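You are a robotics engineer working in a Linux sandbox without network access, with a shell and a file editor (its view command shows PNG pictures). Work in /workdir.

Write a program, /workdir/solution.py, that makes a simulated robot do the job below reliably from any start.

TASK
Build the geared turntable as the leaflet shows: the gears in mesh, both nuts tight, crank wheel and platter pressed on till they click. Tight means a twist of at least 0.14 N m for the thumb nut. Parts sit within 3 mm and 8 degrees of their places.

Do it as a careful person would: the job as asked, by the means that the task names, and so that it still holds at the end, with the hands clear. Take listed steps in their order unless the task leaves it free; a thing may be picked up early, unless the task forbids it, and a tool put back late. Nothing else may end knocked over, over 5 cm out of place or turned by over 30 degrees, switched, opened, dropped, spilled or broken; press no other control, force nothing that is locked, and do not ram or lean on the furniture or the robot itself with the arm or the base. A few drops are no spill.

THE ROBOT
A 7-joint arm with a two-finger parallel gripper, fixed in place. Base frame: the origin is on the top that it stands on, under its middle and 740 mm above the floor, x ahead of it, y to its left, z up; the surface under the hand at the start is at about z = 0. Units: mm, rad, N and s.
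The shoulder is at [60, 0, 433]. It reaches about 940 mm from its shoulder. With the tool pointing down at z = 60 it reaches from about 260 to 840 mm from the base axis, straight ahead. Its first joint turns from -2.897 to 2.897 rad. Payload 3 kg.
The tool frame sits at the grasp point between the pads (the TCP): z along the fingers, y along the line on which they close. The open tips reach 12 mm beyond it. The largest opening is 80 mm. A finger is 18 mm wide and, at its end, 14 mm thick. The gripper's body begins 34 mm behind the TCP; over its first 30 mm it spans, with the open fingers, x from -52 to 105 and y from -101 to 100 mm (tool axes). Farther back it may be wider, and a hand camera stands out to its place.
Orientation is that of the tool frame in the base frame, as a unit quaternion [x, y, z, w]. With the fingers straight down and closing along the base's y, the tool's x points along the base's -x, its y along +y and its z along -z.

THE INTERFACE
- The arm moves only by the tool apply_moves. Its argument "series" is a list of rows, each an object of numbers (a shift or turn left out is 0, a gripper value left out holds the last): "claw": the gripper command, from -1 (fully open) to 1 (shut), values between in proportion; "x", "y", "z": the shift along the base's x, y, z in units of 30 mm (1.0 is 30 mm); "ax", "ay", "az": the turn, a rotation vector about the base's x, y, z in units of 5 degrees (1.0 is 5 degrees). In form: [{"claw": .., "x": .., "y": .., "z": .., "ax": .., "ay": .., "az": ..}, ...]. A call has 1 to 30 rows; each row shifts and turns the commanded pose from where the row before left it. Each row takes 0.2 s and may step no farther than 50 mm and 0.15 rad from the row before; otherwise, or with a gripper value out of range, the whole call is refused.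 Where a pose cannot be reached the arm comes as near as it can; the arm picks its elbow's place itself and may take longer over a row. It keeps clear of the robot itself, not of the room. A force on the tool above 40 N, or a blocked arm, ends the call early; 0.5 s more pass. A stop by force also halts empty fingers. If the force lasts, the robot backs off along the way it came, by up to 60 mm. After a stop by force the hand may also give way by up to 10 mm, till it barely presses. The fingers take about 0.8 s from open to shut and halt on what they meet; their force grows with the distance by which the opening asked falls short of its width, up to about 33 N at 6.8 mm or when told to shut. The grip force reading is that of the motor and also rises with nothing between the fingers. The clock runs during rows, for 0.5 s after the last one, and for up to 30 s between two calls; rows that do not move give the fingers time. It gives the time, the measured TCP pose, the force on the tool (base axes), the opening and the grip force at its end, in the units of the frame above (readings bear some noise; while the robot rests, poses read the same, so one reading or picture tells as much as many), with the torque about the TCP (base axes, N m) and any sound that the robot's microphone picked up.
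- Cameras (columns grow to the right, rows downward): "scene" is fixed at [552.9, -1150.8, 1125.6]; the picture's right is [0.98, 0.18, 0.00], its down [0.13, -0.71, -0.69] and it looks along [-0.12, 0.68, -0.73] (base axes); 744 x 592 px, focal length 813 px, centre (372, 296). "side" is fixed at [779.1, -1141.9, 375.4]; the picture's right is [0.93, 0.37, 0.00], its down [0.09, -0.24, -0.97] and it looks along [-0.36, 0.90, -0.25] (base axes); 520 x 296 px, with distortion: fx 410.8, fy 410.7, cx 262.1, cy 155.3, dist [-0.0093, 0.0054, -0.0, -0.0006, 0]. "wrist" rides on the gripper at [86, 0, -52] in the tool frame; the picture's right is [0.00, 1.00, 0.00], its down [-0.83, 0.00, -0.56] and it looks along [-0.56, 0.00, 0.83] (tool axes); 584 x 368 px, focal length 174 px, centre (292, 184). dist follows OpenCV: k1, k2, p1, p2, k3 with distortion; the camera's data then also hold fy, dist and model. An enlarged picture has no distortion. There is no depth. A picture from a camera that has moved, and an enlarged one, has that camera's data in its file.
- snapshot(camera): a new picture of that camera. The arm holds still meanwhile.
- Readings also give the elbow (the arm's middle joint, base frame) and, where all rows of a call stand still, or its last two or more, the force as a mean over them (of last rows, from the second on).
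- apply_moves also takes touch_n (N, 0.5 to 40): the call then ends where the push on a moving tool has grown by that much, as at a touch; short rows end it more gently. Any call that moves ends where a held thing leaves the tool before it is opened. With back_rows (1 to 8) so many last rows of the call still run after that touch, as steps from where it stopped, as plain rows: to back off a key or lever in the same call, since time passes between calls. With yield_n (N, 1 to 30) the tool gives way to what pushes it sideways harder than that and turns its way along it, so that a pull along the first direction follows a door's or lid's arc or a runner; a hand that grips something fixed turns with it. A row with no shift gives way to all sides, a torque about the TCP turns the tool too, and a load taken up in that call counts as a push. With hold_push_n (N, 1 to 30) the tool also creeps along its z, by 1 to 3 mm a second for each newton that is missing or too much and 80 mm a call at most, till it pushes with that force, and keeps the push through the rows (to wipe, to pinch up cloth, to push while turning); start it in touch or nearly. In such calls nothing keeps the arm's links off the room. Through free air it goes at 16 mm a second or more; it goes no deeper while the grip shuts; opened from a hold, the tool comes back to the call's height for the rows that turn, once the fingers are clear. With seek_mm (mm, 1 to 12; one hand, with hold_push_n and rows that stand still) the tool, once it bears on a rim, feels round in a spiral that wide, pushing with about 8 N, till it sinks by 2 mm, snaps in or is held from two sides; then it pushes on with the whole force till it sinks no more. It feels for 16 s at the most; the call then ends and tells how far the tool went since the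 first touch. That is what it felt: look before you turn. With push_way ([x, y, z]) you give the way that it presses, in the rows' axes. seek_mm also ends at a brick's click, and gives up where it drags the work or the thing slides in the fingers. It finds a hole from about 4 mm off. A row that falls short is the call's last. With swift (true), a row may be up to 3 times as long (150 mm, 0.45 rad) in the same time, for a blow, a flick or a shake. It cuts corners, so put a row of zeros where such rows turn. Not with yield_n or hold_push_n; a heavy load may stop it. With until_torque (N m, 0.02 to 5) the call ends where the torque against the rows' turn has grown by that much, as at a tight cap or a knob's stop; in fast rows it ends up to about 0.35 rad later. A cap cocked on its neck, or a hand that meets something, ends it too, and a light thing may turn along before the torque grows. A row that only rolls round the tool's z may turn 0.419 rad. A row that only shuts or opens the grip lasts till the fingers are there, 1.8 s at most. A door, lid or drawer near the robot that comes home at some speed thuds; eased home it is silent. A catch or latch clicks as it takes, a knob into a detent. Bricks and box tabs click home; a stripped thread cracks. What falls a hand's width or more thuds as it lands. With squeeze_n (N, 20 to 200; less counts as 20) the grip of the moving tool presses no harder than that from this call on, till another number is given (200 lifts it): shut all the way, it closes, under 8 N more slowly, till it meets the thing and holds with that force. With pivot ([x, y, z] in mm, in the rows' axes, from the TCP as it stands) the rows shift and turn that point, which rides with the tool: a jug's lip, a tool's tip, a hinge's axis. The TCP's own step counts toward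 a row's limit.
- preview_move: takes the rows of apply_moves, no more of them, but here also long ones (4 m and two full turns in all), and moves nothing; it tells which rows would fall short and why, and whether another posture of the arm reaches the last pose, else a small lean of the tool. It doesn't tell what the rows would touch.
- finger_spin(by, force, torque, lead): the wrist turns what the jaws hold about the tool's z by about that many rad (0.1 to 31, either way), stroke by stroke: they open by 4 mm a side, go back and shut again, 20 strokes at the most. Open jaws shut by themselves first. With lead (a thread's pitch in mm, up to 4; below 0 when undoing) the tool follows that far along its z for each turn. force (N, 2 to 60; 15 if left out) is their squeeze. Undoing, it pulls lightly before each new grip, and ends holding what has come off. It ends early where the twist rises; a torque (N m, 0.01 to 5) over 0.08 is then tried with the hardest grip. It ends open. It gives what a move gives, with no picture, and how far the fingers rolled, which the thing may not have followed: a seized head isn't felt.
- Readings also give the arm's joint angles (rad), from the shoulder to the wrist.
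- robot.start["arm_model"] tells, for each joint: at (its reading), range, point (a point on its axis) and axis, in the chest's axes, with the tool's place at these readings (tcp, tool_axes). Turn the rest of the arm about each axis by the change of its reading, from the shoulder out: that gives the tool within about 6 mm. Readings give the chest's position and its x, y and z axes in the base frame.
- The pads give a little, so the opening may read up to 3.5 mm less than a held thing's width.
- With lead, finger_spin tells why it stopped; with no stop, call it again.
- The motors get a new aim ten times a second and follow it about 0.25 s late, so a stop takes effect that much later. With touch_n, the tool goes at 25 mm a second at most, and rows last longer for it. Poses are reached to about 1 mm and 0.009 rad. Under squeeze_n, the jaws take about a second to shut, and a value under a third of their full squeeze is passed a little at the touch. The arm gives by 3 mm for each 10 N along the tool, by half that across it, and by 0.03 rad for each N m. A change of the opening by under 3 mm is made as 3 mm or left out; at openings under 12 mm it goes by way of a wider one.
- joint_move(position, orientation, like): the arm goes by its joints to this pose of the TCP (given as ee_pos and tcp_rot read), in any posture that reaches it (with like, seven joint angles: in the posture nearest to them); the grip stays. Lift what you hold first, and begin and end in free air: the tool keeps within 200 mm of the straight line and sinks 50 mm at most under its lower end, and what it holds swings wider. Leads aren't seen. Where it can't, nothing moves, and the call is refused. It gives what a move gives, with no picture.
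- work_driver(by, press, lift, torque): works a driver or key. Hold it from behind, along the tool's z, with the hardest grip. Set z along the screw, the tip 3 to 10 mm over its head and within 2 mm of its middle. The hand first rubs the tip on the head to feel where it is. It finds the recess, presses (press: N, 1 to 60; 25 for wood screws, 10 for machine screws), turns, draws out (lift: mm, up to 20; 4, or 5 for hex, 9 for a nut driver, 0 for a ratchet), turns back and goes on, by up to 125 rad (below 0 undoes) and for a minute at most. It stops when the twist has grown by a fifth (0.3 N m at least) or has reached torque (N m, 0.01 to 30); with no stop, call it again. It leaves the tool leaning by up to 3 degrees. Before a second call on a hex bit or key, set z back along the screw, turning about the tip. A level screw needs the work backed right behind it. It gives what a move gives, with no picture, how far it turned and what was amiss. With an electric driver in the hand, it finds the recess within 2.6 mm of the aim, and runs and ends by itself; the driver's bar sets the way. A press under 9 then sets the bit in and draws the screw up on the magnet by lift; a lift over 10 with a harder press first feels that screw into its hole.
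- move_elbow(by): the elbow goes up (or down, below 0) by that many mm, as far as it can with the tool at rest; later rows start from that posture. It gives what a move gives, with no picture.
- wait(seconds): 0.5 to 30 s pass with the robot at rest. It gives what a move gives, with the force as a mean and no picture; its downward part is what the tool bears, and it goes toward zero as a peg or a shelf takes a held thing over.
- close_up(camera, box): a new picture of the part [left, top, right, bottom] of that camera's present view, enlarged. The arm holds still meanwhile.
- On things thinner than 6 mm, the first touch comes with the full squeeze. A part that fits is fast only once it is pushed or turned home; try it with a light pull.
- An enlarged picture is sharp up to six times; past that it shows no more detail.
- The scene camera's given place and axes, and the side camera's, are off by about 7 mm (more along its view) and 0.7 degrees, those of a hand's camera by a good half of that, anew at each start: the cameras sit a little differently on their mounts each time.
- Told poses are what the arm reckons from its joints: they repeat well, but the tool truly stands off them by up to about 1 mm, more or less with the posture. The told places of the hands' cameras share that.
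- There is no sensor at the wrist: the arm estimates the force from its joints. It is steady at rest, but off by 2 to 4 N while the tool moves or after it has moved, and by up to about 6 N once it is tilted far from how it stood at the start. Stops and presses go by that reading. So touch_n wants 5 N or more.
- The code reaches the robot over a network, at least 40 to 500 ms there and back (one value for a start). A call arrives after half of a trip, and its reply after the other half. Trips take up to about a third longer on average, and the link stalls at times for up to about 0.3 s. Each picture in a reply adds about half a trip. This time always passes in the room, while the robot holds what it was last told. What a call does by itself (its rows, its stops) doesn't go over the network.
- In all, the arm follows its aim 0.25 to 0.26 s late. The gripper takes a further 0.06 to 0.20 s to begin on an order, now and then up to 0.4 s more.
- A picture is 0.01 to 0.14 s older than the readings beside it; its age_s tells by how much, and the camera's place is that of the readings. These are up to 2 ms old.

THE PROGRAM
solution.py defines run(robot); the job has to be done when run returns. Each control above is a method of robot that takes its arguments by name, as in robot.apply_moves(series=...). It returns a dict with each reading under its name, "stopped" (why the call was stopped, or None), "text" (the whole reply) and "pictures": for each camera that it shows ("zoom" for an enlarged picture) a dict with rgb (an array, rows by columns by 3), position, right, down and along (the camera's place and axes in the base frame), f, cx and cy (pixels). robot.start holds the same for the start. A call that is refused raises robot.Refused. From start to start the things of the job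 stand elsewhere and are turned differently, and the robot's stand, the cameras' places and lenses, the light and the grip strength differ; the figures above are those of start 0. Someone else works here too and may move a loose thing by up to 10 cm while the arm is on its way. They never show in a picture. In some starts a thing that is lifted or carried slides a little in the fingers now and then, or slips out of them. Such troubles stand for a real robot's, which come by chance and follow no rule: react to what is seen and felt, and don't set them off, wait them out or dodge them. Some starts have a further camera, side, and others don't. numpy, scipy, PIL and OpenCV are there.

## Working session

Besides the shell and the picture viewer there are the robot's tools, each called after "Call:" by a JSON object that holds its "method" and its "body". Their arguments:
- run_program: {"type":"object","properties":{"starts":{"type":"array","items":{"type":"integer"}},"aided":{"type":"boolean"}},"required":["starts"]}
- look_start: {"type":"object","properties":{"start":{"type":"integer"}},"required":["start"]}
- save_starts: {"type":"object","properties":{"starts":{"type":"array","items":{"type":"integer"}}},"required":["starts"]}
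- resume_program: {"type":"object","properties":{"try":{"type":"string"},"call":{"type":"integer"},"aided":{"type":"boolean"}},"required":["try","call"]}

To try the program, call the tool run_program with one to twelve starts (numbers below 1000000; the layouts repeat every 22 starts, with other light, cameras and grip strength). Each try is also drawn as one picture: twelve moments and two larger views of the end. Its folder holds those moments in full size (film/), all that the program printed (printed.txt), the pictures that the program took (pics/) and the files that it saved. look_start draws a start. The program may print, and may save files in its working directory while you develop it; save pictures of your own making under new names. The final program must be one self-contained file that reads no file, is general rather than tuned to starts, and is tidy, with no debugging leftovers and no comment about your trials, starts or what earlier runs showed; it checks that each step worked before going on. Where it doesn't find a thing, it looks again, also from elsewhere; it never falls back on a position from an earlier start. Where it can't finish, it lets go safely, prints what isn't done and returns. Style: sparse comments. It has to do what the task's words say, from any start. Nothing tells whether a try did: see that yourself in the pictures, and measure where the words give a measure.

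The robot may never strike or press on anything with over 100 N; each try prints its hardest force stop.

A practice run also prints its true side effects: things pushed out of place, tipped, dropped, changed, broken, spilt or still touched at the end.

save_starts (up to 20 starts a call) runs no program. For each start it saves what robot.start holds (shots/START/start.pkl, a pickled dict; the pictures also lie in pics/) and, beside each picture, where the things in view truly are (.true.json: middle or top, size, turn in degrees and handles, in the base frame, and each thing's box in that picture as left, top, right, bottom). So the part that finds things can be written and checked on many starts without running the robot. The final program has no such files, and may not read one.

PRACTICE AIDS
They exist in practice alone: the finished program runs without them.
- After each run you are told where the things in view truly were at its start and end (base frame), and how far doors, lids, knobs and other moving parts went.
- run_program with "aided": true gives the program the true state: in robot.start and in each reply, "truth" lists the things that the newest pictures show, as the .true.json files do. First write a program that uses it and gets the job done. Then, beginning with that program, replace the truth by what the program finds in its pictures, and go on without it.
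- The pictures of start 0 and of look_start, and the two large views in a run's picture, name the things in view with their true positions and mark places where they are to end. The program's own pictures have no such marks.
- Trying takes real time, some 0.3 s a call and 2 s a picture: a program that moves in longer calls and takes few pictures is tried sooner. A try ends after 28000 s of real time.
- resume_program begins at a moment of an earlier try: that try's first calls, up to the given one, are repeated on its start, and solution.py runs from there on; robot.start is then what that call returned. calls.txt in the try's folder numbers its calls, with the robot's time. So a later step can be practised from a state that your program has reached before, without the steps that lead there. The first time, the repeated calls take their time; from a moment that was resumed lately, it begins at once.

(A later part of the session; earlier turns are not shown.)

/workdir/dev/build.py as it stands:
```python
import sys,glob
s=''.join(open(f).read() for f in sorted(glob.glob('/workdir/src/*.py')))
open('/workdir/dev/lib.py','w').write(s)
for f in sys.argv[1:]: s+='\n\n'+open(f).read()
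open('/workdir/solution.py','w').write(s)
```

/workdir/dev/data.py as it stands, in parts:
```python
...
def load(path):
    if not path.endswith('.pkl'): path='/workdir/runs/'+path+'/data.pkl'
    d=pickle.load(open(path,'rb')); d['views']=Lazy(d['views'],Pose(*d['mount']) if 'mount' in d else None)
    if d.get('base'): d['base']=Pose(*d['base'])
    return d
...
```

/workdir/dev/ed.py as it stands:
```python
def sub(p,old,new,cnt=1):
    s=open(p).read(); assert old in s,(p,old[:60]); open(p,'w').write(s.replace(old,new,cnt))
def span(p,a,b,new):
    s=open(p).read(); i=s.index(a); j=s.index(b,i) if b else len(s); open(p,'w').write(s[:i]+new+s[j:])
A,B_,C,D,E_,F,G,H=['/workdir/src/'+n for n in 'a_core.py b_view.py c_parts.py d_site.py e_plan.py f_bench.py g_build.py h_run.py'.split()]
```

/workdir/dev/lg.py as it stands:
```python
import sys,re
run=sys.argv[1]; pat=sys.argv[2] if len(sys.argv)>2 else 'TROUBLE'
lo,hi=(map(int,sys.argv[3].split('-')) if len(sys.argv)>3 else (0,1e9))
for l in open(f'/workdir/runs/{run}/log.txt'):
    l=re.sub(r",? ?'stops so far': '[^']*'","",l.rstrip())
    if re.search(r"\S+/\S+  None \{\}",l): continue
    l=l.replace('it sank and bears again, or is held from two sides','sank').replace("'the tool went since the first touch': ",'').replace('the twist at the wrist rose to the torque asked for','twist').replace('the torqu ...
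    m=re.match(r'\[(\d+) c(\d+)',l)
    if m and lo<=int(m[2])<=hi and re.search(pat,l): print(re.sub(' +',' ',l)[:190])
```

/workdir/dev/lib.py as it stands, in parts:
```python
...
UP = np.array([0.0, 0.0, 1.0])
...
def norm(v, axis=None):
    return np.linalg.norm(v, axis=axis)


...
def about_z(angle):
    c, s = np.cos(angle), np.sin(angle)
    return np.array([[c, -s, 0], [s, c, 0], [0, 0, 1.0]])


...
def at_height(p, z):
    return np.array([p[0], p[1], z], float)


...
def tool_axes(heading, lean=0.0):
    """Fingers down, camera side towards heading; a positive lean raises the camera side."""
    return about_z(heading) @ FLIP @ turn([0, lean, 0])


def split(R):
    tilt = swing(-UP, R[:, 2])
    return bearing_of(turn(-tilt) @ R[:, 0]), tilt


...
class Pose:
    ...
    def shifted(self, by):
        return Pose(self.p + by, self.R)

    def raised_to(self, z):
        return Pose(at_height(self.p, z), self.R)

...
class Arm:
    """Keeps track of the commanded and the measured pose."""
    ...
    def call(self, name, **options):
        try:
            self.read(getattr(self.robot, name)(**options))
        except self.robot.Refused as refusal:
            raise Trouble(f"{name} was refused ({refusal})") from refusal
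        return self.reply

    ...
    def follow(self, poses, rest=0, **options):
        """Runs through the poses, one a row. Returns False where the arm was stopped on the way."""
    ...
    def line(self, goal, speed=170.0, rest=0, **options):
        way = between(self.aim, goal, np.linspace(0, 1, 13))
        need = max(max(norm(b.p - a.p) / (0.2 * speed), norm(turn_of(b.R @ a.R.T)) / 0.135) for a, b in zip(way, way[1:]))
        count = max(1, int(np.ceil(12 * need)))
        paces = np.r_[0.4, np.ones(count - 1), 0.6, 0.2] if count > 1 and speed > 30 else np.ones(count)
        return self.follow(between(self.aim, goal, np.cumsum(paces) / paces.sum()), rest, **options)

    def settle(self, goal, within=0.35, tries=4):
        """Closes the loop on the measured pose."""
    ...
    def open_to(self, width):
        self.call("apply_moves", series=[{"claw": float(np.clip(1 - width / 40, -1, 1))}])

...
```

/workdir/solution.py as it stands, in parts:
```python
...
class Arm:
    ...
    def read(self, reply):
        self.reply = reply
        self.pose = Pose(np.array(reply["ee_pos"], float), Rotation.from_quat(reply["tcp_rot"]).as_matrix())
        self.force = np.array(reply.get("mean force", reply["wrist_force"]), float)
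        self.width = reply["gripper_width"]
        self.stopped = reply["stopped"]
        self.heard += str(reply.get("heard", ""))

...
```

```bash
cd /workdir; for f in exp3 exp4 exp5; do echo "## $f"; cat dev/$f.py | cut -c1-260; done; cat dev/state.py | cut -c1-200; ls runs | tr '\n' ' '
```

```text
## exp3
def run(robot):
    arm=Arm(robot)
    for k in range(22):
        r=arm.call('apply_moves',series=[{'z':-1/30}]*2+[{},{}]); print(r['ee_pos'],r['mean force'],r['gripper_width'],r['stopped'] or '',{a:b for a,b in r.items() if 'ound' in a or 'hear' in a})
        if r['stopped'] or r['ee_pos'][2]<24: break
## exp4
def nut(robot,p):
    t=min([t for t in robot.snapshot(camera='wrist').get('truth',[]) if 'nut' in t['name']],key=lambda t:norm(t['centre']-p)); return t['yaw'],t['centre'][2]
def run(robot):
    b=restore(robot); arm=b.arm
    try:
        step=STEPS[11]; h=b.home_heading()
        g=Pose(b.seat(step,64.5),tool_axes(h)); b.travel(g.raised_to(100)); arm.open_to(32); b.move(g,speed=40,rest=2); arm.settle(g)
        print(nut(robot,g.p))
        for q in (.1,.15,.2,.25,.3,.4,.5):
            out=[]
            for w in (30,0):
                arm.open_to(w); h0=split(arm.pose.R)[0]
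                arm.follow([Pose(arm.aim.p,about_z(-.04*k)@arm.aim.R) for k in range(1,26)],until_torque=q)
                out.append((round(wrap(split(arm.pose.R)[0]-h0),2),bool(arm.stopped),arm.reply['torque'][2]))
                arm.open_to(30); b.move(g,rest=1); arm.settle(g)
            print(q,out,nut(robot,g.p))
        for k in range(3):
            arm.open_to(0); arm.follow([Pose(arm.aim.p,about_z(.04*k)@arm.aim.R) for k in range(1,26)]); print('undo',nut(robot,g.p)); arm.open_to(30); b.move(g,rest=1)
        for k in range(5):
            arm.open_to(0); arm.follow([Pose(arm.aim.p,about_z(-.04*k)@arm.aim.R) for k in range(1,26)]); print('do',nut(robot,g.p)); arm.open_to(30); b.move(g,rest=1)
    except Exception: print(traceback.format_exc()[-700:])
    dump(b)
## exp5
def tr(robot,*names): print([(t['name'][:9],t['centre'],t['yaw'],t['tilt']) for t in robot.snapshot(camera='wrist').get('truth',[]) if any(n in t['name'] for n in names)])
def extra(r): return {a:b for a,b in r.items() if a not in KEYS}
def run(robot):
    b=restore(robot); arm=b.arm
    try:
        for gi,st,dy in ((4,STEPS[13],0),(7,STEPS[14],None)):
            gs=STEPS[gi]; h=b.home_heading()
            b.travel(Pose(b.seat(gs,105),tool_axes(h)))
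            g=b.inspect(gs); print('gear',pv(g.pose),g.merit); tr(robot,'gear')
            b.fetch(st.kind); print('held',pv(arm.pose@b.held.pose)); tr(robot,'crank','platter')
            def aim(z): return b.tool_for(at_height(g.pose.p,z),h,*((g.pose.yaw+dy,60*DEG) if dy is not None else ()))
            b.travel(aim(90)); b.check_hold(); tr(robot,'crank','platter','drive')
            b.move(aim(66),speed=40,rest=2); arm.settle(aim(66))
            off=arm.pose.p[2]-66; f0=arm.force.copy(); prof=[]
            for k in range(30):
                ok=arm.follow([arm.aim.shifted(-1*UP)],2); F=arm.force-f0
                prof.append(f'{arm.pose.p[2]-off:.1f}:{F[2]:.0f}/{norm(F[:2]):.0f}{extra(arm.reply) or ""}')
                if not ok or F[2]>32: break
            print(' '.join(prof)); tr(robot,'crank','platter','drive')
            arm.follow([arm.aim.raised_to(arm.pose.p[2])],2)
            arm.open_to(80); b.held=None; b.move(arm.aim.raised_to(130),rest=2); b.eyes.look(box_around(g.pose.p,35,45,95)); tr(robot,'crank','platter','drive')
            b.room.built.append(Thing(st.kind,flat_pose(*at_height(g.pose.p,53),0)))
    except Exception: print(traceback.format_exc()[-700:])
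    dump(b)
import sys,pickle,numpy as np
d=pickle.load(open(sys.argv[1]+'/data.pkl','rb'))
def P(t): return f'Pose(np.array({t[-2].tolist()}),np.array({t[-1].tolist()}))'
s='def restore(robot):\n    revive(robot); b=B[0]=Builder(robot); r=b.room; K={k.name:k for k in SMALL_KINDS+[BRIDGE]}\n'
s+=f"    b.eyes.mount={P(d['mount'])}\n    r.base=Thing(BASE,{P(d['base'])})\n    r.leaflet={P(d['leaflet'])}\n"
for key in('loose','built'):
    s+=f"    r.{key}=["+','.join(f'Thing(K[{t[0]!r}],{P(t)})' for t in d[key])+']\n'
s+='    return b\n'
open('/workdir/dev/st.py','w').write(s)
003_start9 004_start9 005_start9 006_start9 007_start9 008_start9 009_start15 009_start17 009_start19 009_start2 010_start17 010_start19 010_start2 011_start2 012_start0 013_start2 014_start2 015_start2 016_start2 017_start2 018_start2 019_start2 020_start2 021_start2 022_start2 023_start2 024_start2 025_start2 026_start2 027_start0 027_start1 027_start3 027_start5 029_start0 029_start6 030_start1 030_start10 030_start11 030_start12 030_start13 030_start2 030_start3 030_start4 030_start5 030_start7 030_start8 030_start9 
```

```bash
cd /workdir; for s in 1 9; do echo "== $s"; python3 dev/lg.py 030_start$s 'INSPECT thumb|TIGHT|finger_spin' | sed -E 's/drive_home.build finger_spin//; s/p\[.*//' | cut -c1-120 | head -36; done; grep -c . runs/030_start1/calls.txt; sed -n 628,632p runs/030_start1/calls.txt | cut -c1-300
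```

```text
== 1
[737 c626 v192]  None {'fingers rolled': 18.5, 'strokes': 7} 
[796 c627 v192]  None {'fingers rolled': 15.708, 'strokes': 6} 
[829 c628 v192]  twist {'fingers rolled': 3.211, 'strokes': 4} 
[838 c637 v194] INSPECT thumb nut [ 0.54 0.03 -0.64] y-44.7 m0.80 Terr[-0. 0. -0.8] y148 t0
[1061 c915 v194] TIGHT False
[1072 c916 v194]  twist {'fingers rolled': 0.297, 'strokes': 2} 
[1080 c924 v196] INSPECT thumb nut [ 0.29 0.02 -0.46] y-44.7 m0.79 Terr[-0.2 -0.1 -0.6] y139 t0
[1139 c991 v196] TIGHT False
[1151 c992 v196]  twist {'fingers rolled': 0.314, 'strokes': 2} 
[1159 c1000 v198] INSPECT thumb nut [ 0.38 -0.06 -0.52] y-44.9 m0.80 Terr[ 0. -0.7 -0.6] y138 t0
[1356 c1246 v198] TIGHT False
[1383 c1247 v198]  twist {'fingers rolled': 3.351, 'strokes': 4} 
[1391 c1255 v200] INSPECT thumb nut [ 0.42 0.09 -0.54] y-44.8 m0.82 Terr[ 0.7 0. -0.7] y132 t0
[1611 c1531 v200] TIGHT False
[1665 c1532 v200]  twist {'fingers rolled': 4.346, 'strokes': 7} 
[1686 c1553 v207] INSPECT thumb nut [ 0.23 -0.04 -0.61] y-44.7 m0.81 Terr[ 0.3 -0.2 -0.7] y127 t0
[1913 c1833 v207] TIGHT True
[1922 c1842 v209] INSPECT thumb nut [ 0.44 0.06 -0.54] y-44.7 m0.84 Terr[ 0.6 -0.1 -0.7] y123 t0
[2014 c1871 v217]  None {'fingers rolled': 18.326, 'strokes': 7} 
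[2083 c1872 v217]  None {'fingers rolled': 18.85, 'strokes': 7} 
[2116 c1873 v217]  twist {'fingers rolled': 1.588, 'strokes': 4} 
[2126 c1882 v219] INSPECT thumb nut [ 0.47 0.1 -0.51] y-44.9 m0.76 Terr[-0.3 0.2 -0.6] y23 t0
[2347 c2159 v219] TIGHT False
[2385 c2160 v219]  twist {'fingers rolled': 3.735, 'strokes': 5} 
[2397 c2169 v221] INSPECT thumb nut [ 0.61 0.14 -0.63] y-45.0 m0.84 Terr[ 0.1 -0.5 -0.8] y13 t0
[2626 c2449 v221] TIGHT False
[2658 c2450 v221]  twist {'fingers rolled': 2.688, 'strokes': 5} 
[2668 c2459 v223] INSPECT thumb nut [ 0.54 0.13 -0.37] y-45.0 m0.77 Terr[-0.1 -0.3 -0.5] y7 t0
[2892 c2737 v223] TIGHT False
[2905 c2738 v223]  twist {'fingers rolled': 0.524, 'strokes': 2} 
[2912 c2746 v225] INSPECT thumb nut [ 0.55 0.15 -0.43] y-44.9 m0.80 Terr[ 0.4 0.1 -0.6] y1 t0
[3063 c2932 v225] TIGHT False
[3098 c2933 v225]  twist {'fingers rolled': 3.194, 'strokes': 5} 
[3117 c2953 v231] INSPECT thumb nut [ 0.6 0.03 -0.55] y-44.8 m0.80 Terr[-0.3 -0.5 -0.7] y-2 t0
[3340 c3230 v231] TIGHT False
[3352 c3231 v231]  twist {'fingers rolled': 0.035, 'strokes': 2} 
== 9
[840 c735 v221]  None {'fingers rolled': 18.326, 'strokes': 7} 
[909 c736 v221]  None {'fingers rolled': 18.85, 'strokes': 7} 
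[954 c737 v221]  twist {'fingers rolled': 4.259, 'strokes': 5} 
[966 c746 v223] INSPECT thumb nut [-0.1 -0. -0.17] y179.7 m0.78 Terr[-0.5 -0. -1. ] y33 t0
[1052 c846 v223] TIGHT False
[1068 c847 v223]  twist {'fingers rolled': 1.222, 'strokes': 2} 
[1076 c855 v225] INSPECT thumb nut [-0.14 0.12 -0.04] y179.4 m0.78 Terr[-0.4 0.2 -0.8] y30 t0
[1210 c1014 v225] TIGHT False
[1223 c1015 v225]  twist {'fingers rolled': 0.384, 'strokes': 2} 
[1230 c1023 v227] INSPECT thumb nut [-0.04 -0.05 0.02] y179.3 m0.79 Terr[-0.7 -0.2 -0.8] y25 t0
[1288 c1090 v227] TIGHT False
[1326 c1091 v227]  twist {'fingers rolled': 6.318, 'strokes': 5} 
[1335 c1100 v229] INSPECT thumb nut [-0.13 -0.12 0.09] y179.3 m0.77 Terr[-0.3 -0.2 -0.7] y22 t0
[1393 c1167 v229] TIGHT False
[1453 c1168 v229]  twist {'fingers rolled': 8.988, 'strokes': 8} 
[1474 c1197 v244] INSPECT thumb nut [-0.14 -0.01 0.12] y179.0 m0.78 Terr[-0.6 -0.4 -0.7] y19 t0
[1605 c1357 v244] TIGHT False
[1618 c1358 v244]  twist {'fingers rolled': 0.524, 'strokes': 2} 
[1626 c1366 v246] INSPECT thumb nut [-0.22 0.02 -0.2 ] y178.9 m0.80 Terr[-0.4 0.2 -1. ] y15 t0
[1686 c1436 v246] TIGHT True
[1694 c1445 v248] INSPECT thumb nut [-0.21 0.06 -0.08] y179.0 m0.80 Terr[-0.5 0.1 -0.9] y14 t0
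[1791 c1479 v257]  None {'fingers rolled': 18.5, 'strokes': 7} 
[1850 c1480 v257]  None {'fingers rolled': 15.708, 'strokes': 6} 
[1883 c1481 v257]  the grip shut on nothing {'fingers rolled': 3.142, 'strokes': 2} 
[1906 c1504 v265] INSPECT thumb nut [-0.13 0.15 0.78] y174.1 m0.79 Terr[-0.5 0.3 -0. ] y78 t0
[1964 c1570 v265] TIGHT False
[2025 c1571 v265]  twist {'fingers rolled': 12.479, 'strokes': 7} 
[2034 c1580 v267] INSPECT thumb nut [-0.21 0.04 0.01] y174.1 m0.81 Terr[-0.4 0.3 -0.8] y20 t0
[2114 c1676 v267] TIGHT False
[2150 c1677 v267]  twist {'fingers rolled': 5.76, 'strokes': 5} 
[2159 c1686 v269] INSPECT thumb nut [ 0.02 0.05 -0.05] y174.2 m0.75 Terr[-0.3 -0.3 -0.8] y17 t0
[2381 c1962 v269] TIGHT False
[2451 c1963 v269]  twist {'fingers rolled': 5.847, 'strokes': 10} 
[2459 c1972 v271] INSPECT thumb nut [-0.17 0.13 -0.14] y174.5 m0.78 Terr[-0.3 -0.3 -0.9] y9 t0
[2682 c2248 v271] TIGHT False
[2705 c2249 v271]  twist {'fingers rolled': 1.222, 'strokes': 4} 
6993
628 828.8 s finger_spin
629 829.8 s apply_moves
630 830.5 s apply_moves
631 831.9 s apply_moves
632 833.7 s apply_moves
```

```bash
cd /workdir; for r in 016 017 018 019 020 021 022 023 024 025 026; do echo "## $r"; cat runs/${r}_start2/printed.txt | cut -c1-230 | head -24; done 2>/dev/null | head -150
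```

```text
## 016
(0, 0, -4) [589.4, 266.0, 54.1] [-0.16, -0.11, 2.1] [0.15, -0.01, -0.09] 
(0, 0, -3) [589.9, 266.1, 52.8] [-1.14, -0.75, 5.19] [-0.02, -0.04, 0.01] 
(0, 0, -3) [590.2, 266.2, 51.5] [-1.28, -2.47, 8.91] [0.0, 0.01, 0.04] 
(-0.4, -0.4, 0) [590.2, 266.2, 51.4] [1.18, -1.17, 8.33] [0.0, 0.01, 0.04] 
(-0.4, -0.4, 0) [590.1, 266.2, 51.4] [1.19, -1.22, 8.31] [-0.01, -0.01, 0.04] 
(-0.4, -0.4, 0) [590.1, 266.2, 51.4] [2.62, 0.95, 7.41] [0.01, -0.02, 0.03] 
(0, 0, -2) [590.1, 266.2, 51.4] [0.48, -0.14, 12.21] [0.0, 0.01, 0.03] 
(0, 0, -2) [590.4, 266.1, 50.1] [-1.03, -0.16, 15.25] [-0.14, 0.12, 0.11] 
(0, 0, -2) [590.4, 266.1, 49.5] [-2.45, -1.17, 18.1] [0.02, 0.12, 0.23] 
(0, 0, 0) [590.4, 266.1, 49.4] [-0.26, -0.44, 2.56] [-0.01, 0.14, 0.19] 
## 017
[589.4, 266.0, 56.9] [0.25, -0.33, 1.11] 17.6  {}
[589.4, 265.8, 54.5] [0.75, -0.05, 1.74] 17.6  {}
[589.8, 265.7, 53.4] [-1.04, -0.05, 4.52] 17.6  {}
[590.2, 266.2, 52.6] [-0.91, -1.24, 7.72] 17.6  {}
[590.4, 266.3, 51.4] [0.45, -2.11, 9.75] 17.6  {}
[590.4, 266.3, 51.4] [-1.59, -3.15, 14.23] 17.6  {}
[590.2, 266.3, 50.1] [-3.14, -3.99, 15.89] 17.6  {}
[590.4, 266.2, 49.2] [-4.31, -4.65, 18.0] 17.6  {}
[590.4, 266.3, 47.5] [-6.23, -4.17, 18.96] 17.6  {}
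[590.3, 266.3, 46.1] [-5.09, -2.56, 18.13] 17.6  {}
[590.4, 266.3, 44.0] [-4.48, -3.51, 19.53] 17.6  {}
[590.4, 266.0, 41.8] [-4.0, -2.16, 18.58] 17.6  {}
[590.4, 266.3, 39.9] [-3.61, -2.95, 18.23] 17.6  {}
[590.3, 266.2, 37.8] [-2.97, -2.92, 18.75] 17.6  {}
[590.3, 266.2, 35.3] [-3.27, -2.14, 18.6] 17.6  {}
[590.4, 266.1, 33.2] [-3.62, -1.78, 19.37] 17.6  {}
[590.4, 266.4, 31.3] [-3.78, -2.85, 19.2] 17.6  {}
[590.5, 266.3, 29.6] [-3.94, -2.05, 18.88] 17.6  {}
[590.3, 266.2, 27.7] [-3.52, -1.25, 18.73] 17.6  {}
[590.4, 266.2, 25.4] [-3.65, -1.67, 18.5] 17.6  {}
[590.5, 266.4, 23.4] [-5.65, -2.01, 18.76] 17.6  {}
## 018
## 019
64.8 [0.38 0.33 0.56]
64.0 [0.37 0.14 0.02]
63.5 [-0.05  0.1   0.48]
62.3 [1.01 0.37 0.49]
61.2 [0.75 0.   1.54]
60.0 [0.07 0.38 0.93]
58.9 [0.46 0.92 0.54]
57.7 [0.41 1.19 1.66]
57.7 [0.39 1.24 1.81]
56.6 [1.01 1.65 0.34]
56.5 [-0.69  0.61  3.73]
56.5 [-1.75  0.02  6.06]
time: 756.8
ee_pos: [616.2, 293.0, 67.5]
tcp_rot: [-0.387, 0.922, -0.001, 0.0]
wrist_force: [-0.1, 0.8, 0.8]
mean force: [-0.24, 0.87, 0.76]
torque: [-0.08, 0.15, 0.0]
gripper_width: 31.3
grasp_force: 0.1
joint angles: [0.387, 0.857, 0.093, 1.813, -0.155, 0.478, -0.208]
elbow: [328.0, 118.1, 578.0]
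chest position: [0.0, 0.1, 433.0]
chest axes: [[1.0, 0.0, 0.0], [0.0, 1.0, 0.0], [0.0, 0.0, 1.0]]
## 020
{'fingers rolled': 12.566, 'strokes': 6} None [616.1, 292.7, 63.8] [-0.83, 1.28, 1.56] [-0.13, 0.1, -0.14] 31.3 807.5
[-93.07   0.38  53.45]
{'fingers rolled': 12.566, 'strokes': 6} None [617.2, 292.7, 63.1] [0.41, 0.58, 0.67] [-0.04, 0.15, -0.05] 31.1 858.0
[-93.06   1.    51.55]
{'fingers rolled': 12.566, 'strokes': 6} None [616.8, 293.9, 62.9] [-0.04, 1.72, 1.21] [-0.29, 0.15, -0.01] 31.1 913.1
[-93.09  -0.02  50.57]
{'fingers rolled': 7.557, 'strokes': 6} the twist at the wrist rose to the torque asked for [618.0, 292.3, 63.3] [0.09, 1.34, 0.43] [-0.14, -0.01, -0.19] 31.1 964.2
[-92.49   0.78  51.24]
time: 964.2
ee_pos: [618.0, 292.3, 63.3]
tcp_rot: [-0.218, 0.976, -0.003, -0.011]
wrist_force: [0.1, 1.4, 0.3]
mean force: [0.09, 1.34, 0.43]
torque: [-0.14, -0.01, -0.19]
gripper_width: 31.1
grasp_force: 0.1
joint angles: [0.4, 0.873, 0.08, 1.785, -0.131, 0.51, 0.127]
elbow: [329.0, 121.0, 572.9]
chest position: [0.0, 0.1, 433.0]
chest axes: [[1.0, 0.0, 0.0], [0.0, 1.0, 0.0], [0.0, 0.0, 1.0]]
fingers rolled: 7.557
strokes: 6
stopped: the twist at the wrist rose to the torque asked for
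## 021
[{'name': 'thumb nut', 'centre': [618.0, 291.0, 56.0], 'size': [20.0, 20.0, 11.0], 'yaw': -16.0, 'tilt': 0, 'foot_top_z': [50.0, 61.0]}, {'name': 'turntable base', 'centre': [552.0, 226.0, 32.0], 'size': [224.0, 80.0, 64.0], 'yaw'
{} None [618.0, 292.2, 63.3] [0.08, 1.28, 0.4] [-0.16, 0.0, -0.19] 31.1 966.5
{} None [617.9, 292.3, 63.3] [-0.21, 1.4, 0.69] [-0.23, -0.08, -0.22] 18.7 969.1
-0.024 -0.021 [-0.32, 0.01, 0.23] [0.6  1.09 0.59]
-0.044 -0.049 [-0.08, 0.04, 0.01] [0.9  1.02 1.53]
-0.064 -0.066 [-0.13, 0.23, 0.08] [0.95 1.64 1.4 ]
-0.084 -0.084 [-0.11, 0.12, 0.16] [ 0.9   1.42 -1.41]
-0.104 -0.106 [-0.22, 0.11, 0.21] [ 0.68  1.64 -2.39]
-0.124 -0.122 [-0.23, 0.14, 0.1] [ 0.67  0.85 -1.94]
-0.144 -0.145 [-0.14, 0.34, 0.04] [ 1.4   0.97 -1.91]
-0.164 -0.165 [-0.22, 0.23, 0.05] [ 0.75  0.96 -1.81]
-0.144 -0.147 [-0.22, 0.14, -0.08] [ 0.71  0.98 -2.17]
-0.124 -0.129 [-0.23, 0.13, -0.11] [ 0.59  1.76 -2.18]
-0.104 -0.110 [-0.04, 0.09, 0.03] [ 0.01  1.81 -2.4 ]
-0.084 -0.090 [-0.05, 0.29, 0.0] [-1.35 -0.93 -1.33]
-0.064 -0.072 [0.11, 0.26, -0.11] [ 0.03  0.62 -2.23]
-0.044 -0.049 [0.09, 0.28, -0.22] [ 0.55  0.63 -0.94]
-0.024 -0.029 [-0.07, 0.17, -0.13] [ 1.61  1.47 -2.69]
-0.004 -0.011 [0.09, 0.06, -0.14] [ 0.65  1.33 -3.  ]
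0.016 0.012 [-0.11, 0.17, 0.06] [ 0.82  1.86 -2.31]
0.036 0.029 [0.15, 0.06, 0.12] [0.95 0.91 1.03]
0.056 0.047 [0.01, 0.13, -0.04] [ 0.    1.14 -1.09]
0.076 0.070 [0.05, 0.01, -0.19] [0.27 1.1  0.38]
0.096 0.090 [-0.08, 0.15, -0.22] [-1.03  1.73  0.53]
## 022
[('bridg', [617.0, 291.0, 27.0], 120.0), ('thumb', [618.0, 291.0, 56.0], -16.0), ('turnt', [552.0, 226.0, 32.0], -135.0)]
0.2 {'fingers rolled': 3.002, 'strokes': 3} None [617.3, 291.2, 63.2] [-0.18, 0.16, -0.01] 983.0
[('bridg', [618.0, 291.0, 27.0], 120.0), ('thumb', [618.0, 291.0, 56.0], -16.0), ('turnt', [552.0, 226.0, 32.0], -135.0)]
0.2 {'fingers rolled': 1.833, 'strokes': 4} the twist at the wrist rose to the torque asked for [620.1, 290.6, 62.6] [-0.25, 0.12, 0.04] 1015.9
[('bridg', [617.0, 291.0, 27.0], 120.0), ('thumb', [618.0, 291.0, 55.0], -30.0), ('turnt', [552.0, 225.0, 32.0], -135.0)]
0.25 {'fingers rolled': 3.002, 'strokes': 3} None [618.8, 288.4, 63.4] [0.03, 0.0, -0.12] 1042.5
[('bridg', [618.0, 289.0, 27.0], 120.0), ('bridg', [485.0, 159.0, 27.0], -159.0), ('thumb', [392.0, 3.0, 6.0], -45.0), ('thumb', [619.0, 289.0, 56.0], -36.0), ('turnt', [552.0, 224.0, 32.0], -136.0)]
0.3 {'fingers rolled': 3.002, 'strokes': 4} None [619.6, 288.1, 63.9] [-0.22, 0.04, -0.09] 1069.7
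[('bridg', [619.0, 287.0, 27.0], 119.0), ('bridg', [485.0, 159.0, 27.0], -160.0), ('thumb', [392.0, 3.0, 6.0], -45.0), ('thumb', [620.0, 287.0, 56.0], -36.0), ('turnt', [553.0, 223.0, 32.0], -136.0)]
0.35 {'fingers rolled': 3.002, 'strokes': 6} None [618.9, 289.2, 64.3] [-0.03, -0.14, -0.11] 1112.6
[('bridg', [620.0, 288.0, 27.0], 119.0), ('thumb', [620.0, 288.0, 56.0], -36.0), ('turnt', [553.0, 224.0, 32.0], -136.0)]
0.4 {'fingers rolled': 3.002, 'strokes': 3} None [620.0, 288.5, 64.2] [-0.03, 0.18, -0.17] 1130.8
[('bridg', [620.0, 288.0, 27.0], 119.0), ('bridg', [485.0, 159.0, 27.0], -160.0), ('thumb', [392.0, 3.0, 6.0], -45.0), ('thumb', [620.0, 288.0, 56.0], -36.0), ('turnt', [553.0, 224.0, 32.0], -136.0)]
0.5 {'fingers rolled': 3.002, 'strokes': 5} None [619.5, 288.7, 64.4] [-0.11, 0.02, -0.02] 1164.4
[('bridg', [620.0, 288.0, 27.0], 119.0), ('thumb', [620.0, 288.0, 56.0], -36.0), ('turnt', [553.0, 224.0, 32.0], -136.0)]
0.7 {'fingers rolled': 2.304, 'strokes': 5} it turns too hard, or the strokes slip, at about 0.50 N m [619.9, 288.9, 64.3] [-0.32, 0.06, -0.08] 1198.1
[('bridg', [620.0, 288.0, 27.0], 119.0), ('bridg', [485.0, 159.0, 27.0], -160.0), ('thumb', [620.0, 288.0, 56.0], -36.0), ('turnt', [553.0, 224.0, 32.0], -136.0)]
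## 023
base [0.2  0.35 0.03] ax[   0.    0. 1000.] yaw-0.2 0.4184131281995997
{'stopped in row 12': "the force on the tool changed by as much as was asked; the commanded pose now lies on the row's line, as far along as the tool got"} stopped in row 12: the force on the tool changed by as much as was asked; 
{'fingers rolled': 18.675, 'strokes': 7} None [485.2, 159.7, 64.8] [-0.05, 0.08, 0.05] 1062.4
[('thumb', [486.0, 159.0, 59.0], 0.0), ('thumb', [618.0, 291.0, 56.0], -16.0), ('turnt', [552.0, 225.0, 32.0], -135.0)]
{'fingers rolled': 15.708, 'strokes': 6} None [486.2, 160.7, 62.9] [0.09, 0.01, -0.07] 1123.1
[('thumb', [486.0, 159.0, 56.0], -172.0), ('thumb', [617.0, 291.0, 56.0], -15.0), ('turnt', [552.0, 225.0, 32.0], -135.0)]
{'fingers rolled': 13.352, 'strokes': 7} the twist at the wrist rose to the torque asked for [483.8, 160.2, 62.8] [0.0, 0.24, -0.21] 1193.9
[('thumb', [484.0, 159.0, 56.0], -139.0), ('thumb', [617.0, 290.0, 56.0], -13.0), ('turnt', [551.0, 225.0, 32.0], -135.0)]
{'fingers rolled': 1.501, 'strokes': 2} None [484.5, 159.3, 63.4] [-0.16, 0.16, 0.06] 1202.8
[('thumb', [484.0, 159.0, 56.0], -139.0), ('thumb', [617.0, 290.0, 56.0], -13.0), ('turnt', [550.0, 224.0, 32.0], -135.0)]
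{'fingers rolled': 1.501, 'strokes': 3} None [483.9, 160.0, 63.0] [0.05, 0.05, -0.18] 1219.4
[('thumb', [484.0, 159.0, 56.0], -139.0), ('thumb', [617.0, 290.0, 56.0], -13.0), ('turnt', [550.0, 224.0, 32.0], -135.0)]
{'fingers rolled': 1.501, 'strokes': 2} None [483.5, 159.0, 63.5] [0.15, 0.15, -0.05] 1242.0
[('thumb', [484.0, 159.0, 56.0], 153.0), ('thumb', [617.0, 290.0, 56.0], -12.0), ('turnt', [550.0, 224.0, 32.0], -135.0)]
base [ 1.85 -0.29 -0.08] ax[   0.    0. 1000.] yaw-0.2 0.49445585882040205
## 024
(-12.0, 56.0)
0 w 18.9 43.7 [0.16, 0.17, -0.01, 0.12, 0.06, 0.29] 0.13 (-12.0, 56.0) [0.8 1.2 1.2]
  free [-0.22, -0.1, 0.07, -0.16, -0.15, -0.19] -0.12
1 w 18.9 43.6 [0.28, 0.01, 0.15, -0.04, 0.14, 0.15] 0.12 (-12.0, 56.0) [1.7 0.5 1.3]
  free [-0.02, -0.08, -0.03, -0.2, -0.09, 0.04] -0.06
2 w 18.9 43.7 [0.25, 0.11, 0.17, 0.14, 0.05, 0.14] 0.14 (-12.0, 56.0) [ 0.6 -0.3  1.7]
  free [-0.05, -0.19, 0.03, -0.02, -0.06, -0.03] -0.05
```

```bash
cd /workdir; for r in 025 026; do echo "## $r"; cat runs/${r}_start2/printed.txt | cut -c1-200 | head -20; done; ls runs/030_start1 runs/030_start1/film | head -30; grep -o "w1[0-9.]* " runs/030_start1/log.txt | head -2; python3 - <<'E'
import pickle,glob
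for s in range(22):
    st=pickle.load(open(f'/workdir/shots/{s}/start.pkl','rb'))
    if s==0: print([k for k in st])
E
```

```text
## 025
(-12.0, 56.0)
0.1 [(np.float64(-0.07), True, 0.07), (np.float64(-0.01), True, -0.47)] (-12.0, 56.0)
0.15 [(np.float64(-0.09), True, -0.22), (np.float64(-0.02), True, -0.2)] (-12.0, 56.0)
0.2 [(np.float64(-1.0), False, -0.11), (np.float64(-0.02), True, -0.13)] (-13.0, 56.0)
0.25 [(np.float64(-0.84), True, -0.04), (np.float64(-0.05), True, -0.46)] (-12.0, 56.0)
0.3 [(np.float64(-0.99), False, -0.18), (np.float64(-0.25), True, -0.12)] (-12.0, 56.0)
0.4 [(np.float64(-1.0), False, -0.2), (np.float64(-0.29), True, -0.06)] (-12.0, 56.0)
0.5 [(np.float64(-1.0), False, -0.17), (np.float64(-0.82), True, 0.14)] (-12.0, 56.0)
undo (-11.0, 56.0)
undo (-10.0, 56.0)
undo (-9.0, 56.0)
do (-9.0, 56.0)
do (-9.0, 56.0)
do (-9.0, 56.0)
do (-9.0, 56.0)
do (-9.0, 56.0)
## 026
gear [589.   263.87  16.54] ax[   0.    0. 1000.] yaw-91.8 0.5914577284052193
[('drive gea', [590.0, 263.0, 40.0], -96.0, 0), ('double ge', [538.0, 212.0, 34.0], -54.0, 0), ('double ge', [563.0, 237.0, 26.0], -60.0, 0), ('platter g', [511.0, 186.0, 49.0], -2.0, 0), ('gear brid'
held [569.31 387.51  77.6 ] ax[   3.    1. 1000.] yaw-73.2
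[('platter g', [511.0, 186.0, 49.0], -2.0, 0), ('crank whe', [570.0, 386.0, 98.0], -77.0, 0), ('platter', [431.0, 58.0, 10.0], 2.0, 0)]
[('drive gea', [590.0, 263.0, 40.0], -96.0, 0), ('platter g', [511.0, 186.0, 49.0], -2.0, 0), ('crank whe', [590.0, 263.0, 111.0], -95.0, 0), ('platter', [431.0, 58.0, 10.0], 2.0, 0)]
65.0:0/1 64.0:1/1 62.6:0/1 62.1:0/1 61.2:1/1 59.9:1/0 59.3:1/0 58.1:2/0 57.0:2/0 55.7:1/0 54.9:1/0 54.3:2/1 54.3:3/1 54.2:6/1 54.2:7/1 54.1:10/2 54.0:12/2 53.9:14/2 53.1:15/3{'heard': 'snap'} 53.0:15/
[('drive gea', [590.0, 263.0, 40.0], -95.0, 1), ('platter g', [511.0, 186.0, 49.0], -2.0, 0), ('crank whe', [591.0, 264.0, 73.0], -95.0, 1), ('platter', [431.0, 58.0, 10.0], 2.0, 0)]
[('drive gea', [589.0, 263.0, 40.0], -95.0, 0), ('platter g', [511.0, 186.0, 49.0], -2.0, 0), ('crank whe', [589.0, 263.0, 73.0], -95.0, 0), ('platter', [431.0, 58.0, 10.0], 2.0, 0)]
gear [511.07 187.07  33.77] ax[   0.    0. 1000.] yaw-120.8 0.7838778929334814
[('drive gea', [589.0, 263.0, 40.0], -95.0, 0), ('double ge', [538.0, 212.0, 34.0], -54.0, 0), ('double ge', [563.0, 237.0, 26.0], -60.0, 0), ('platter g', [511.0, 186.0, 49.0], -2.0, 0), ('gear brid'
held [430.85  59.16  77.61] ax[   0.    4. 1000.] yaw0.1
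[('platter g', [511.0, 186.0, 49.0], -2.0, 0), ('crank whe', [589.0, 263.0, 73.0], -95.0, 0), ('platter', [431.0, 58.0, 88.0], 2.0, 0)]
[('drive gea', [589.0, 263.0, 40.0], -95.0, 0), ('platter g', [511.0, 186.0, 49.0], -2.0, 0), ('crank whe', [589.0, 263.0, 73.0], -95.0, 0), ('platter', [511.0, 186.0, 100.0], 17.0, 0)]
65.1:-0/0 64.4:0/0 63.4:-0/1 62.1:-1/0 61.7:2/0 61.7:3/0 61.6:5/1 61.6:8/2 61.6:11/3 61.6:13/3 61.6:16/4 61.6:18/5 61.5:20/5 61.5:22/5 61.5:25/8 61.5:27/7 61.4:30/8 61.5:32/9
[('drive gea', [589.0, 263.0, 40.0], -95.0, 0), ('platter g', [512.0, 186.0, 49.0], 0.0, 2), ('crank whe', [589.0, 263.0, 74.0], -95.0, 0), ('platter', [513.0, 186.0, 71.0], 17.0, 1)]
[('drive gea', [589.0, 263.0, 40.0], -95.0, 0), ('platter g', [511.0, 186.0, 49.0], 1.0, 0), ('crank whe', [589.0, 263.0, 74.0], -95.0, 0), ('platter', [511.0, 186.0, 65.0], 0.0, 0)]
runs/030_start1:
calls.txt
data.pkl
film
film.png
log.txt
pics
printed.txt
solution.py

runs/030_start1/film:
00_0s.png
01_109s.png
02_273s.png
03_653s.png
04_1086s.png
05_1665s.png
06_2694s.png
07_3309s.png
08_4064s.png
09_4990s.png
10_6157s.png
11_7321s.png
w17.2 
w17.2 
['stopped', 'text', 'time', 'ee_pos', 'tcp_rot', 'wrist_force', 'torque', 'gripper_width', 'grasp_force', 'joint angles', 'elbow', 'chest position', 'chest axes', 'pictures', 'arm_model']
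```

```bash
cd /workdir; python3 dev/lg.py 030_start9 '.' 722-748 | cut -c1-170; grep -n "finger_spin" runs/023_start2/solution.py | tail -4 | cut -c1-260; for s in 1 2 3 5 8 9 10 11 12 13; do python3 - <<E
import re,numpy as np
v=[float(m) for m in re.findall(r'STROKE (\S+)',open('/workdir/runs/030_start$s/log.txt').read())]
print($s,len(v),np.mean(v).round(3),np.std(v).round(3))
E
done
```

```text
[764 c724 v218] hand [-0. -0.3 14.9] t[0.2 0.1] y-135.1 m0.92 was [ 0.2 0. 14.9] w18.9 Terr[ 0.4 -0.2 -1.3] y54 t1
[766 c726 v219] hand [-0. -0.4 14.9] t[0.5 0.6] y-135.1 m0.93 was [-0. -0.3 14.9] w18.9 Terr[ 0.3 -0.1 -0.9] y54 t1
[771 c729 v220] hand [-0.1 -0.4 14.9] t[0.4 0.6] y-135.1 m0.93 was [-0. -0.3 14.9] w18.9 Terr[ 0.8 0.4 -0.6] y44 t1
[771 c730 v221] base0 [-0.17 0.19] -0.03 m0.71
[777 c733 v221] lower 58: -0.1 F1
[779 c734 v221] line/lower row 6: touch p[642.7 170.1 70.4] F[ 2. -0. 1.] w18.9
[779 c734 v221] lower 51.5: 4.8 F1
[840 c735 v221] drive_home/build finger_spin None {'fingers rolled': 18.326, 'strokes': 7} p[643. 170.1 68. ] F[ 2. 1. -1.] w30.7
[909 c736 v221] drive_home/build finger_spin None {'fingers rolled': 18.85, 'strokes': 7} p[642.6 169.8 65.6] F[ 2. -0. -2.] w29.8
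[954 c737 v221] drive_home/build finger_spin twist {'fingers rolled': 4.259, 'strokes': 5} p[642.9 169.4 65.7] F[ 2. 0. -1.] w29.8
[966 c745 v222] base6 [0.41 0.53] -0.18 m0.87
[966 c746 v223] INSPECT thumb nut [-0.1 -0. -0.17] y179.7 m0.78 Terr[-0.5 -0. -1. ] y33 t0
1352:            r=arm.call('finger_spin',by=25,force=25,torque=0.25,lead=0.9); show(r); tr(robot)
1355:            r=arm.call('finger_spin',by=1.5,force=60,torque=0.33,lead=0.1); show(r); tr(robot)
1 189 0.127 0.03
2 15 0.125 0.077
3 202 0.119 0.035
5 18 0.158 0.024
8 194 0.116 0.035
9 179 0.116 0.034
10 17 0.162 0.024
11 12 0.162 0.065
12 38 0.133 0.038
13 66 0.128 0.044
```

```bash
cd /workdir; cat > dev/exp7.py <<'E'
np.set_printoptions(precision=2,suppress=True,linewidth=200)
def run(robot):
    import traceback
    arm=Arm(robot)
    def nut():
        T=robot.snapshot(camera='wrist').get('truth',[])
        t=min([t for t in T if 'nut' in t['name']],key=lambda t:norm(t['centre']-arm.pose.p)); b=[x for x in T if 'base' in x['name']]
        return np.array(t['centre']),t['yaw'],b and b[0]['yaw']
    def show(tag): c,y,by=nut(); print(tag,'nut',c,y,'base',by,'tcp',arm.pose.p,'t',arm.reply['time'])
    def grip(sq): arm.call('apply_moves',series=[{'claw':1}],squeeze_n=sq); arm.call('apply_moves',series=[{},{},{}])
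    try:
        print('q7',arm.reply['joint angles'][6]); show('start')
        h=split(arm.pose.R)[0]; 
        q=arm.reply['joint angles'][6]; h=h+ (q-(-1.8))*1.0*0
        home=Pose(at_height(arm.pose.p,65.0),tool_axes(h))
        def stroke(sq,ang,rate):
            grip(sq); g=(arm.reply['grasp_force'],arm.width); n=max(1,int(round(ang/rate)))
            arm.follow([Pose(home.p,about_z(-ang*k/n)@home.R) for k in range(1,n+1)])
            tq=arm.reply['torque'][2]; arm.open_to(31)
            arm.follow([Pose(home.p,about_z(-ang*k/5)@home.R) for k in range(4,-1,-1)],rest=1)
            return g,tq
        arm.line(home,speed=30,rest=2); arm.settle(home)
        for sq,ang,rate,n in ((20,1.0,.1,9),(25,1,.1,2),(30,1,.1,2),(200,1,.1,3),(200,1.6,.4,3),(200,.3,.01,2)):
            out=[]
            for k in range(n):
                g,tq=stroke(sq,ang,rate); c,y,by=nut(); out.append((y,by))
            print(sq,ang,rate,g,out,c)
        for rep in range(2):
            top=home.shifted(3.5*UP); arm.line(top,speed=20,rest=2); arm.settle(top); f0=arm.force[2]; grip(200); prof=[]
            for k in range(13):
                arm.follow([arm.aim.shifted(-1*UP)],2); prof.append(f'{arm.pose.p[2]:.1f}:{arm.force[2]-f0:.0f}')
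                if arm.pose.p[2]<home.p[2]-.5 or arm.stopped: break
            print('axial',arm.reply['grasp_force'],' '.join(prof))
            hold=[]
            for k in range(4): arm.call('wait',seconds=2); hold.append(f'{arm.pose.p[2]:.1f}:{arm.force[2]-f0:.0f}')
            print(' hold',hold); arm.aim=arm.aim.raised_to(arm.pose.p[2]); arm.follow([arm.aim],2); arm.open_to(31)
        arm.line(home,speed=20,rest=2); arm.settle(home)
        for stepa in (.02,.1,.4):
            res=[]
            for rep in range(3 if stepa<.3 else 10):
                n=12 if stepa<.3 else 4
                grip(200); a=[];b=[]
                for k in range(1,n+1): arm.follow([Pose(home.p,about_z(-stepa*k)@home.R)]); a.append(arm.reply['torque'][2])
                arm.open_to(31)
                for k in range(n-1,-1,-1): arm.follow([Pose(home.p,about_z(-stepa*k)@home.R)]); b.append(arm.reply['torque'][2])
                res.append((np.mean(a),np.mean(b)))
            print('step',stepa,np.mean(res,0),np.std(res,0)); show(' ')
        w=[]
        for k in range(8): arm.call('wait',seconds=1); w.append(arm.reply['torque'][2])
        print('rest open',w)
        grip(200); arm.follow([Pose(home.p,about_z(-.1*k)@home.R) for k in range(1,6)]); w=[arm.reply['torque'][2]]
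        for k in range(8): arm.call('wait',seconds=1); w.append(arm.reply['torque'][2])
        print('rest held',w); arm.open_to(31); w=[arm.reply['torque'][2]]
        for k in range(4): arm.call('wait',seconds=1); w.append(arm.reply['torque'][2])
        print('then open',w); print(arm.reply['text'])
    except Exception: print(traceback.format_exc()[-700:])
E
python3 dev/build.py dev/exp7.py
```

```text
(no output)
```

Call:
{"method": "resume_program", "body": {"try": "030_start9", "call": 736, "aided": true}}

```text
start 9: the program ran to its end; ended at 1083 s after 129 calls; force stops 0; side effects: none; picture: runs/031_start9/film.png
truly, at the start (base frame, mm): thrust bearing middle [284.0, 242.0, 4.0], turned 8.0 degrees; bridge pillar middle [198.0, 178.0, 18.0], turned -99.0 degrees; thrust bearing middle [402.0, 139.0, 4.0], turned -89.0 degrees; bridge pillar middle [639.0, 249.0, 18.0], turned -175.0 degrees; short spacer middle [260.0, 75.0, 8.0], turned -173.0 degrees; long spacer middle [251.0, 113.0, 13.0], turned 26.0 degrees; drive gear middle [673.0, 94.0, 24.0], turned 121.0 degrees; double gear middle [746.0, 166.0, 9.0], turned 10.0 degrees; double gear middle [611.0, 385.0, 9.0], turned 159.0 degrees; platter gear middle [804.0, 290.0, 15.0], turned 159.0 degrees; gear bridge middle [498.0, 56.0, 15.0], turned 179.0 degrees; thumb nut middle [333.0, 185.0, 6.0], turned 11.0 degrees; thumb nut middle [244.0, 389.0, 6.0], turned 54.0 degrees; crank wheel middle [856.0, 10.0, 20.0], turned 97.0 degrees; platter middle [403.0, 337.0, 10.0], turned -12.0 degrees; turntable base middle [550.0, 170.0, 32.0], turned 180.0 degrees
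truly, at the end (base frame, mm): thrust bearing middle [568.0, 171.0, 14.0], turned -23.0 degrees; bridge pillar middle [456.0, 171.0, 27.0], turned -128.0 degrees; thrust bearing middle [604.0, 171.0, 14.0], turned -89.0 degrees; bridge pillar middle [642.0, 171.0, 27.0], turned 157.0 degrees; short spacer middle [531.0, 171.0, 18.0], turned -144.0 degrees; long spacer middle [495.0, 171.0, 22.0], turned -12.0 degrees; drive gear middle [604.0, 171.0, 41.0], turned 127.0 degrees; double gear middle [531.0, 170.0, 34.0], turned -14.0 degrees; double gear middle [568.0, 170.0, 26.0], turned 140.0 degrees; platter gear middle [494.0, 171.0, 49.0], turned 139.0 degrees; gear bridge middle [549.0, 171.0, 47.0], turned 180.0 degrees; thumb nut middle [333.0, 185.0, 6.0], turned 11.0 degrees; thumb nut middle [642.0, 171.0, 56.0], turned 32.0 degrees; crank wheel middle [856.0, 10.0, 20.0], turned 97.0 degrees; platter middle [403.0, 337.0, 10.0], turned -12.0 degrees; turntable base middle [549.0, 171.0, 32.0], turned 180.0 degrees
q7 1.93
start nut [643. 170.  56.] 78.0 base 180.0 tcp [642.5 169.6  65.7] t 908.9
20 1.0 0.1 (17.2, 19.0) [(51.0, -180.0), (42.0, -180.0), (42.0, -180.0), (42.0, -180.0), (41.0, -180.0), (41.0, -180.0), (41.0, -180.0), (41.0, -180.0), (41.0, -180.0)] [642. 171.  56.]
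25 1 0.1 (22.8, 19.0) [(39.0, -180.0), (39.0, -180.0)] [642. 171.  56.]
30 1 0.1 (30.5, 19.0) [(35.0, -180.0), (34.0, -180.0)] [642. 171.  56.]
200 1 0.1 (29.8, 19.0) [(34.0, -180.0), (34.0, -180.0), (33.0, -180.0)] [642. 171.  56.]
200 1.6 0.4 (29.9, 19.0) [(33.0, -180.0), (33.0, -180.0), (33.0, -180.0)] [642. 171.  56.]
200 0.3 0.01 (30.3, 19.0) [(32.0, -180.0), (32.0, 180.0)] [642. 171.  56.]
Traceback (most recent call last):
  File "solution.py", line 1579, in run
    top=home.shifted(3.5*UP); arm.line(top,speed=20,rest=2); arm.settle(top); f0=arm.force[2]; grip(200); prof=[]
                                                             ~~~~~~~~~~^^^^^
  File "solution.py", line 226, in settle
    raise Trouble("the arm does not get to its aim")
<run_path>.Trouble: the arm does not get to its aim
```

```bash
cd /workdir; python3 - <<'E'
import sys; sys.path.insert(0,'dev')
from ed import *
p='dev/exp7.py'
sub(p,"h=h+ (q-(-1.8))*1.0*0","h=h+2.8")
sub(p,"arm.line(home,speed=30,rest=2); arm.settle(home)\n        for sq","arm.follow([Pose(home.p,tool_axes(h-2.8+2.8*k/20)) for k in range(1,21)],2); arm.settle(home); print('q7',arm.reply['joint angles'][6])\n        for sq")
sub(p,"((20,1.0,.1,9),(25,1,.1,2),(30,1,.1,2),(200,1,.1,3),(200,1.6,.4,3),(200,.3,.01,2))","((20,1.0,.1,3),(200,1,.1,3),(200,1.6,.4,3))")
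sub(p,"-ang*k/5)@home.R) for k in range(4,-1,-1)]","-ang*k/5)@home.R) for k in range(4,-1,-1)]")
E
python3 dev/build.py dev/exp7.py
```

```text
(no output)
```

Call:
{"method": "resume_program", "body": {"try": "030_start9", "call": 736, "aided": true}}

```text
start 9: the program ran to its end; ended at 1323 s after 411 calls; force stops 0; side effects: tt bridge is still touched; picture: runs/032_start9/film.png
truly, at the start (base frame, mm): thrust bearing middle [284.0, 242.0, 4.0], turned 8.0 degrees; bridge pillar middle [198.0, 178.0, 18.0], turned -99.0 degrees; thrust bearing middle [402.0, 139.0, 4.0], turned -89.0 degrees; bridge pillar middle [639.0, 249.0, 18.0], turned -175.0 degrees; short spacer middle [260.0, 75.0, 8.0], turned -173.0 degrees; long spacer middle [251.0, 113.0, 13.0], turned 26.0 degrees; drive gear middle [673.0, 94.0, 24.0], turned 121.0 degrees; double gear middle [746.0, 166.0, 9.0], turned 10.0 degrees; double gear middle [611.0, 385.0, 9.0], turned 159.0 degrees; platter gear middle [804.0, 290.0, 15.0], turned 159.0 degrees; gear bridge middle [498.0, 56.0, 15.0], turned 179.0 degrees; thumb nut middle [333.0, 185.0, 6.0], turned 11.0 degrees; thumb nut middle [244.0, 389.0, 6.0], turned 54.0 degrees; crank wheel middle [856.0, 10.0, 20.0], turned 97.0 degrees; platter middle [403.0, 337.0, 10.0], turned -12.0 degrees; turntable base middle [550.0, 170.0, 32.0], turned 180.0 degrees
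truly, at the end (base frame, mm): bridge pillar middle [453.0, 172.0, 27.0], turned -129.0 degrees; thrust bearing middle [601.0, 169.0, 14.0], turned -90.0 degrees; bridge pillar middle [639.0, 168.0, 26.0], turned 155.0 degrees; short spacer middle [528.0, 170.0, 18.0], turned -146.0 degrees; long spacer middle [492.0, 171.0, 22.0], turned -13.0 degrees; drive gear middle [601.0, 169.0, 41.0], turned 129.0 degrees; double gear middle [528.0, 170.0, 34.0], turned -15.0 degrees; double gear middle [564.0, 169.0, 26.0], turned 138.0 degrees; platter gear middle [492.0, 171.0, 49.0], turned 137.0 degrees; gear bridge middle [546.0, 170.0, 47.0], turned 179.0 degrees; thumb nut middle [333.0, 185.0, 6.0], turned 11.0 degrees; thumb nut middle [639.0, 168.0, 55.0], turned -162.0 degrees; crank wheel middle [856.0, 10.0, 20.0], turned 97.0 degrees; platter middle [403.0, 337.0, 10.0], turned -12.0 degrees; turntable base middle [546.0, 170.0, 32.0], turned 179.0 degrees; parts rest middle [498.0, 56.0, 6.0], turned 179.0 degrees
q7 1.93
start nut [643. 170.  56.] 78.0 base 180.0 tcp [642.5 169.6  65.7] t 908.9
q7 -0.311
20 1.0 0.1 (17.8, 19.4) [(42.0, 180.0), (42.0, 180.0), (41.0, 180.0)] [643. 170.  56.]
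200 1 0.1 (30.4, 18.9) [(34.0, 180.0), (34.0, 180.0), (34.0, 180.0)] [643. 170.  56.]
200 1.6 0.4 (30.4, 18.9) [(33.0, 180.0), (33.0, 180.0), (33.0, 180.0)] [642. 170.  56.]
axial 30.2 68.3:3 68.3:5 68.3:8 68.3:10 68.3:12 68.3:15 67.9:16 67.7:18 67.7:19 67.7:22 67.7:24 67.7:26 67.6:29
 hold ['67.6:29', '67.6:28', '67.6:28', '67.5:28']
axial 29.4 68.1:3 68.1:5 68.1:8 68.1:10 68.1:12 68.1:15 67.7:16 67.7:17 67.7:19 67.7:22 67.7:24 67.7:26 67.6:29
 hold ['67.6:28', '67.6:28', '67.6:28', '67.6:28']
step 0.02 [ 0.09 -0.08] [0.02 0.02]
  nut [642. 170.  56.] 23.0 base 180.0 tcp [640.2 168.9  62.8] t 1123.7
step 0.1 [ 0.05 -0.07] [0.01 0.02]
  nut [641. 169.  56.] -24.0 base 180.0 tcp [640.7 168.6  62.5] t 1190.5
step 0.4 [ 0.04 -0.07] [0.07 0.04]
  nut [639. 169.  56.] -162.0 base 179.0 tcp [640.7 168.9  62.4] t 1286.2
rest open [-0.23, -0.22, -0.23, -0.23, -0.23, -0.22, -0.24, -0.23]
rest held [0.07, 0.09, 0.06, 0.07, 0.06, 0.06, 0.08, 0.03, 0.03]
then open [-0.03, -0.04, -0.03, -0.02, -0.03]
time: 1322.6
ee_pos: [640.5, 169.3, 62.1]
tcp_rot: [-0.13, 0.992, 0.0, -0.002]
wrist_force: [1.4, 0.5, -0.4]
mean force: [1.28, 0.48, -0.44]
torque: [-0.02, 0.12, -0.03]
gripper_width: 31.2
grasp_force: 0.0
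joint angles: [0.239, 0.822, 0.04, 1.906, -0.072, 0.419, 0.072]
elbow: [339.1, 71.1, 588.0]
chest position: [0.2, -0.0, 433.1]
chest axes: [[1.0, 0.0, 0.0], [0.0, 1.0, 0.0], [0.0, 0.0, 1.0]]
```

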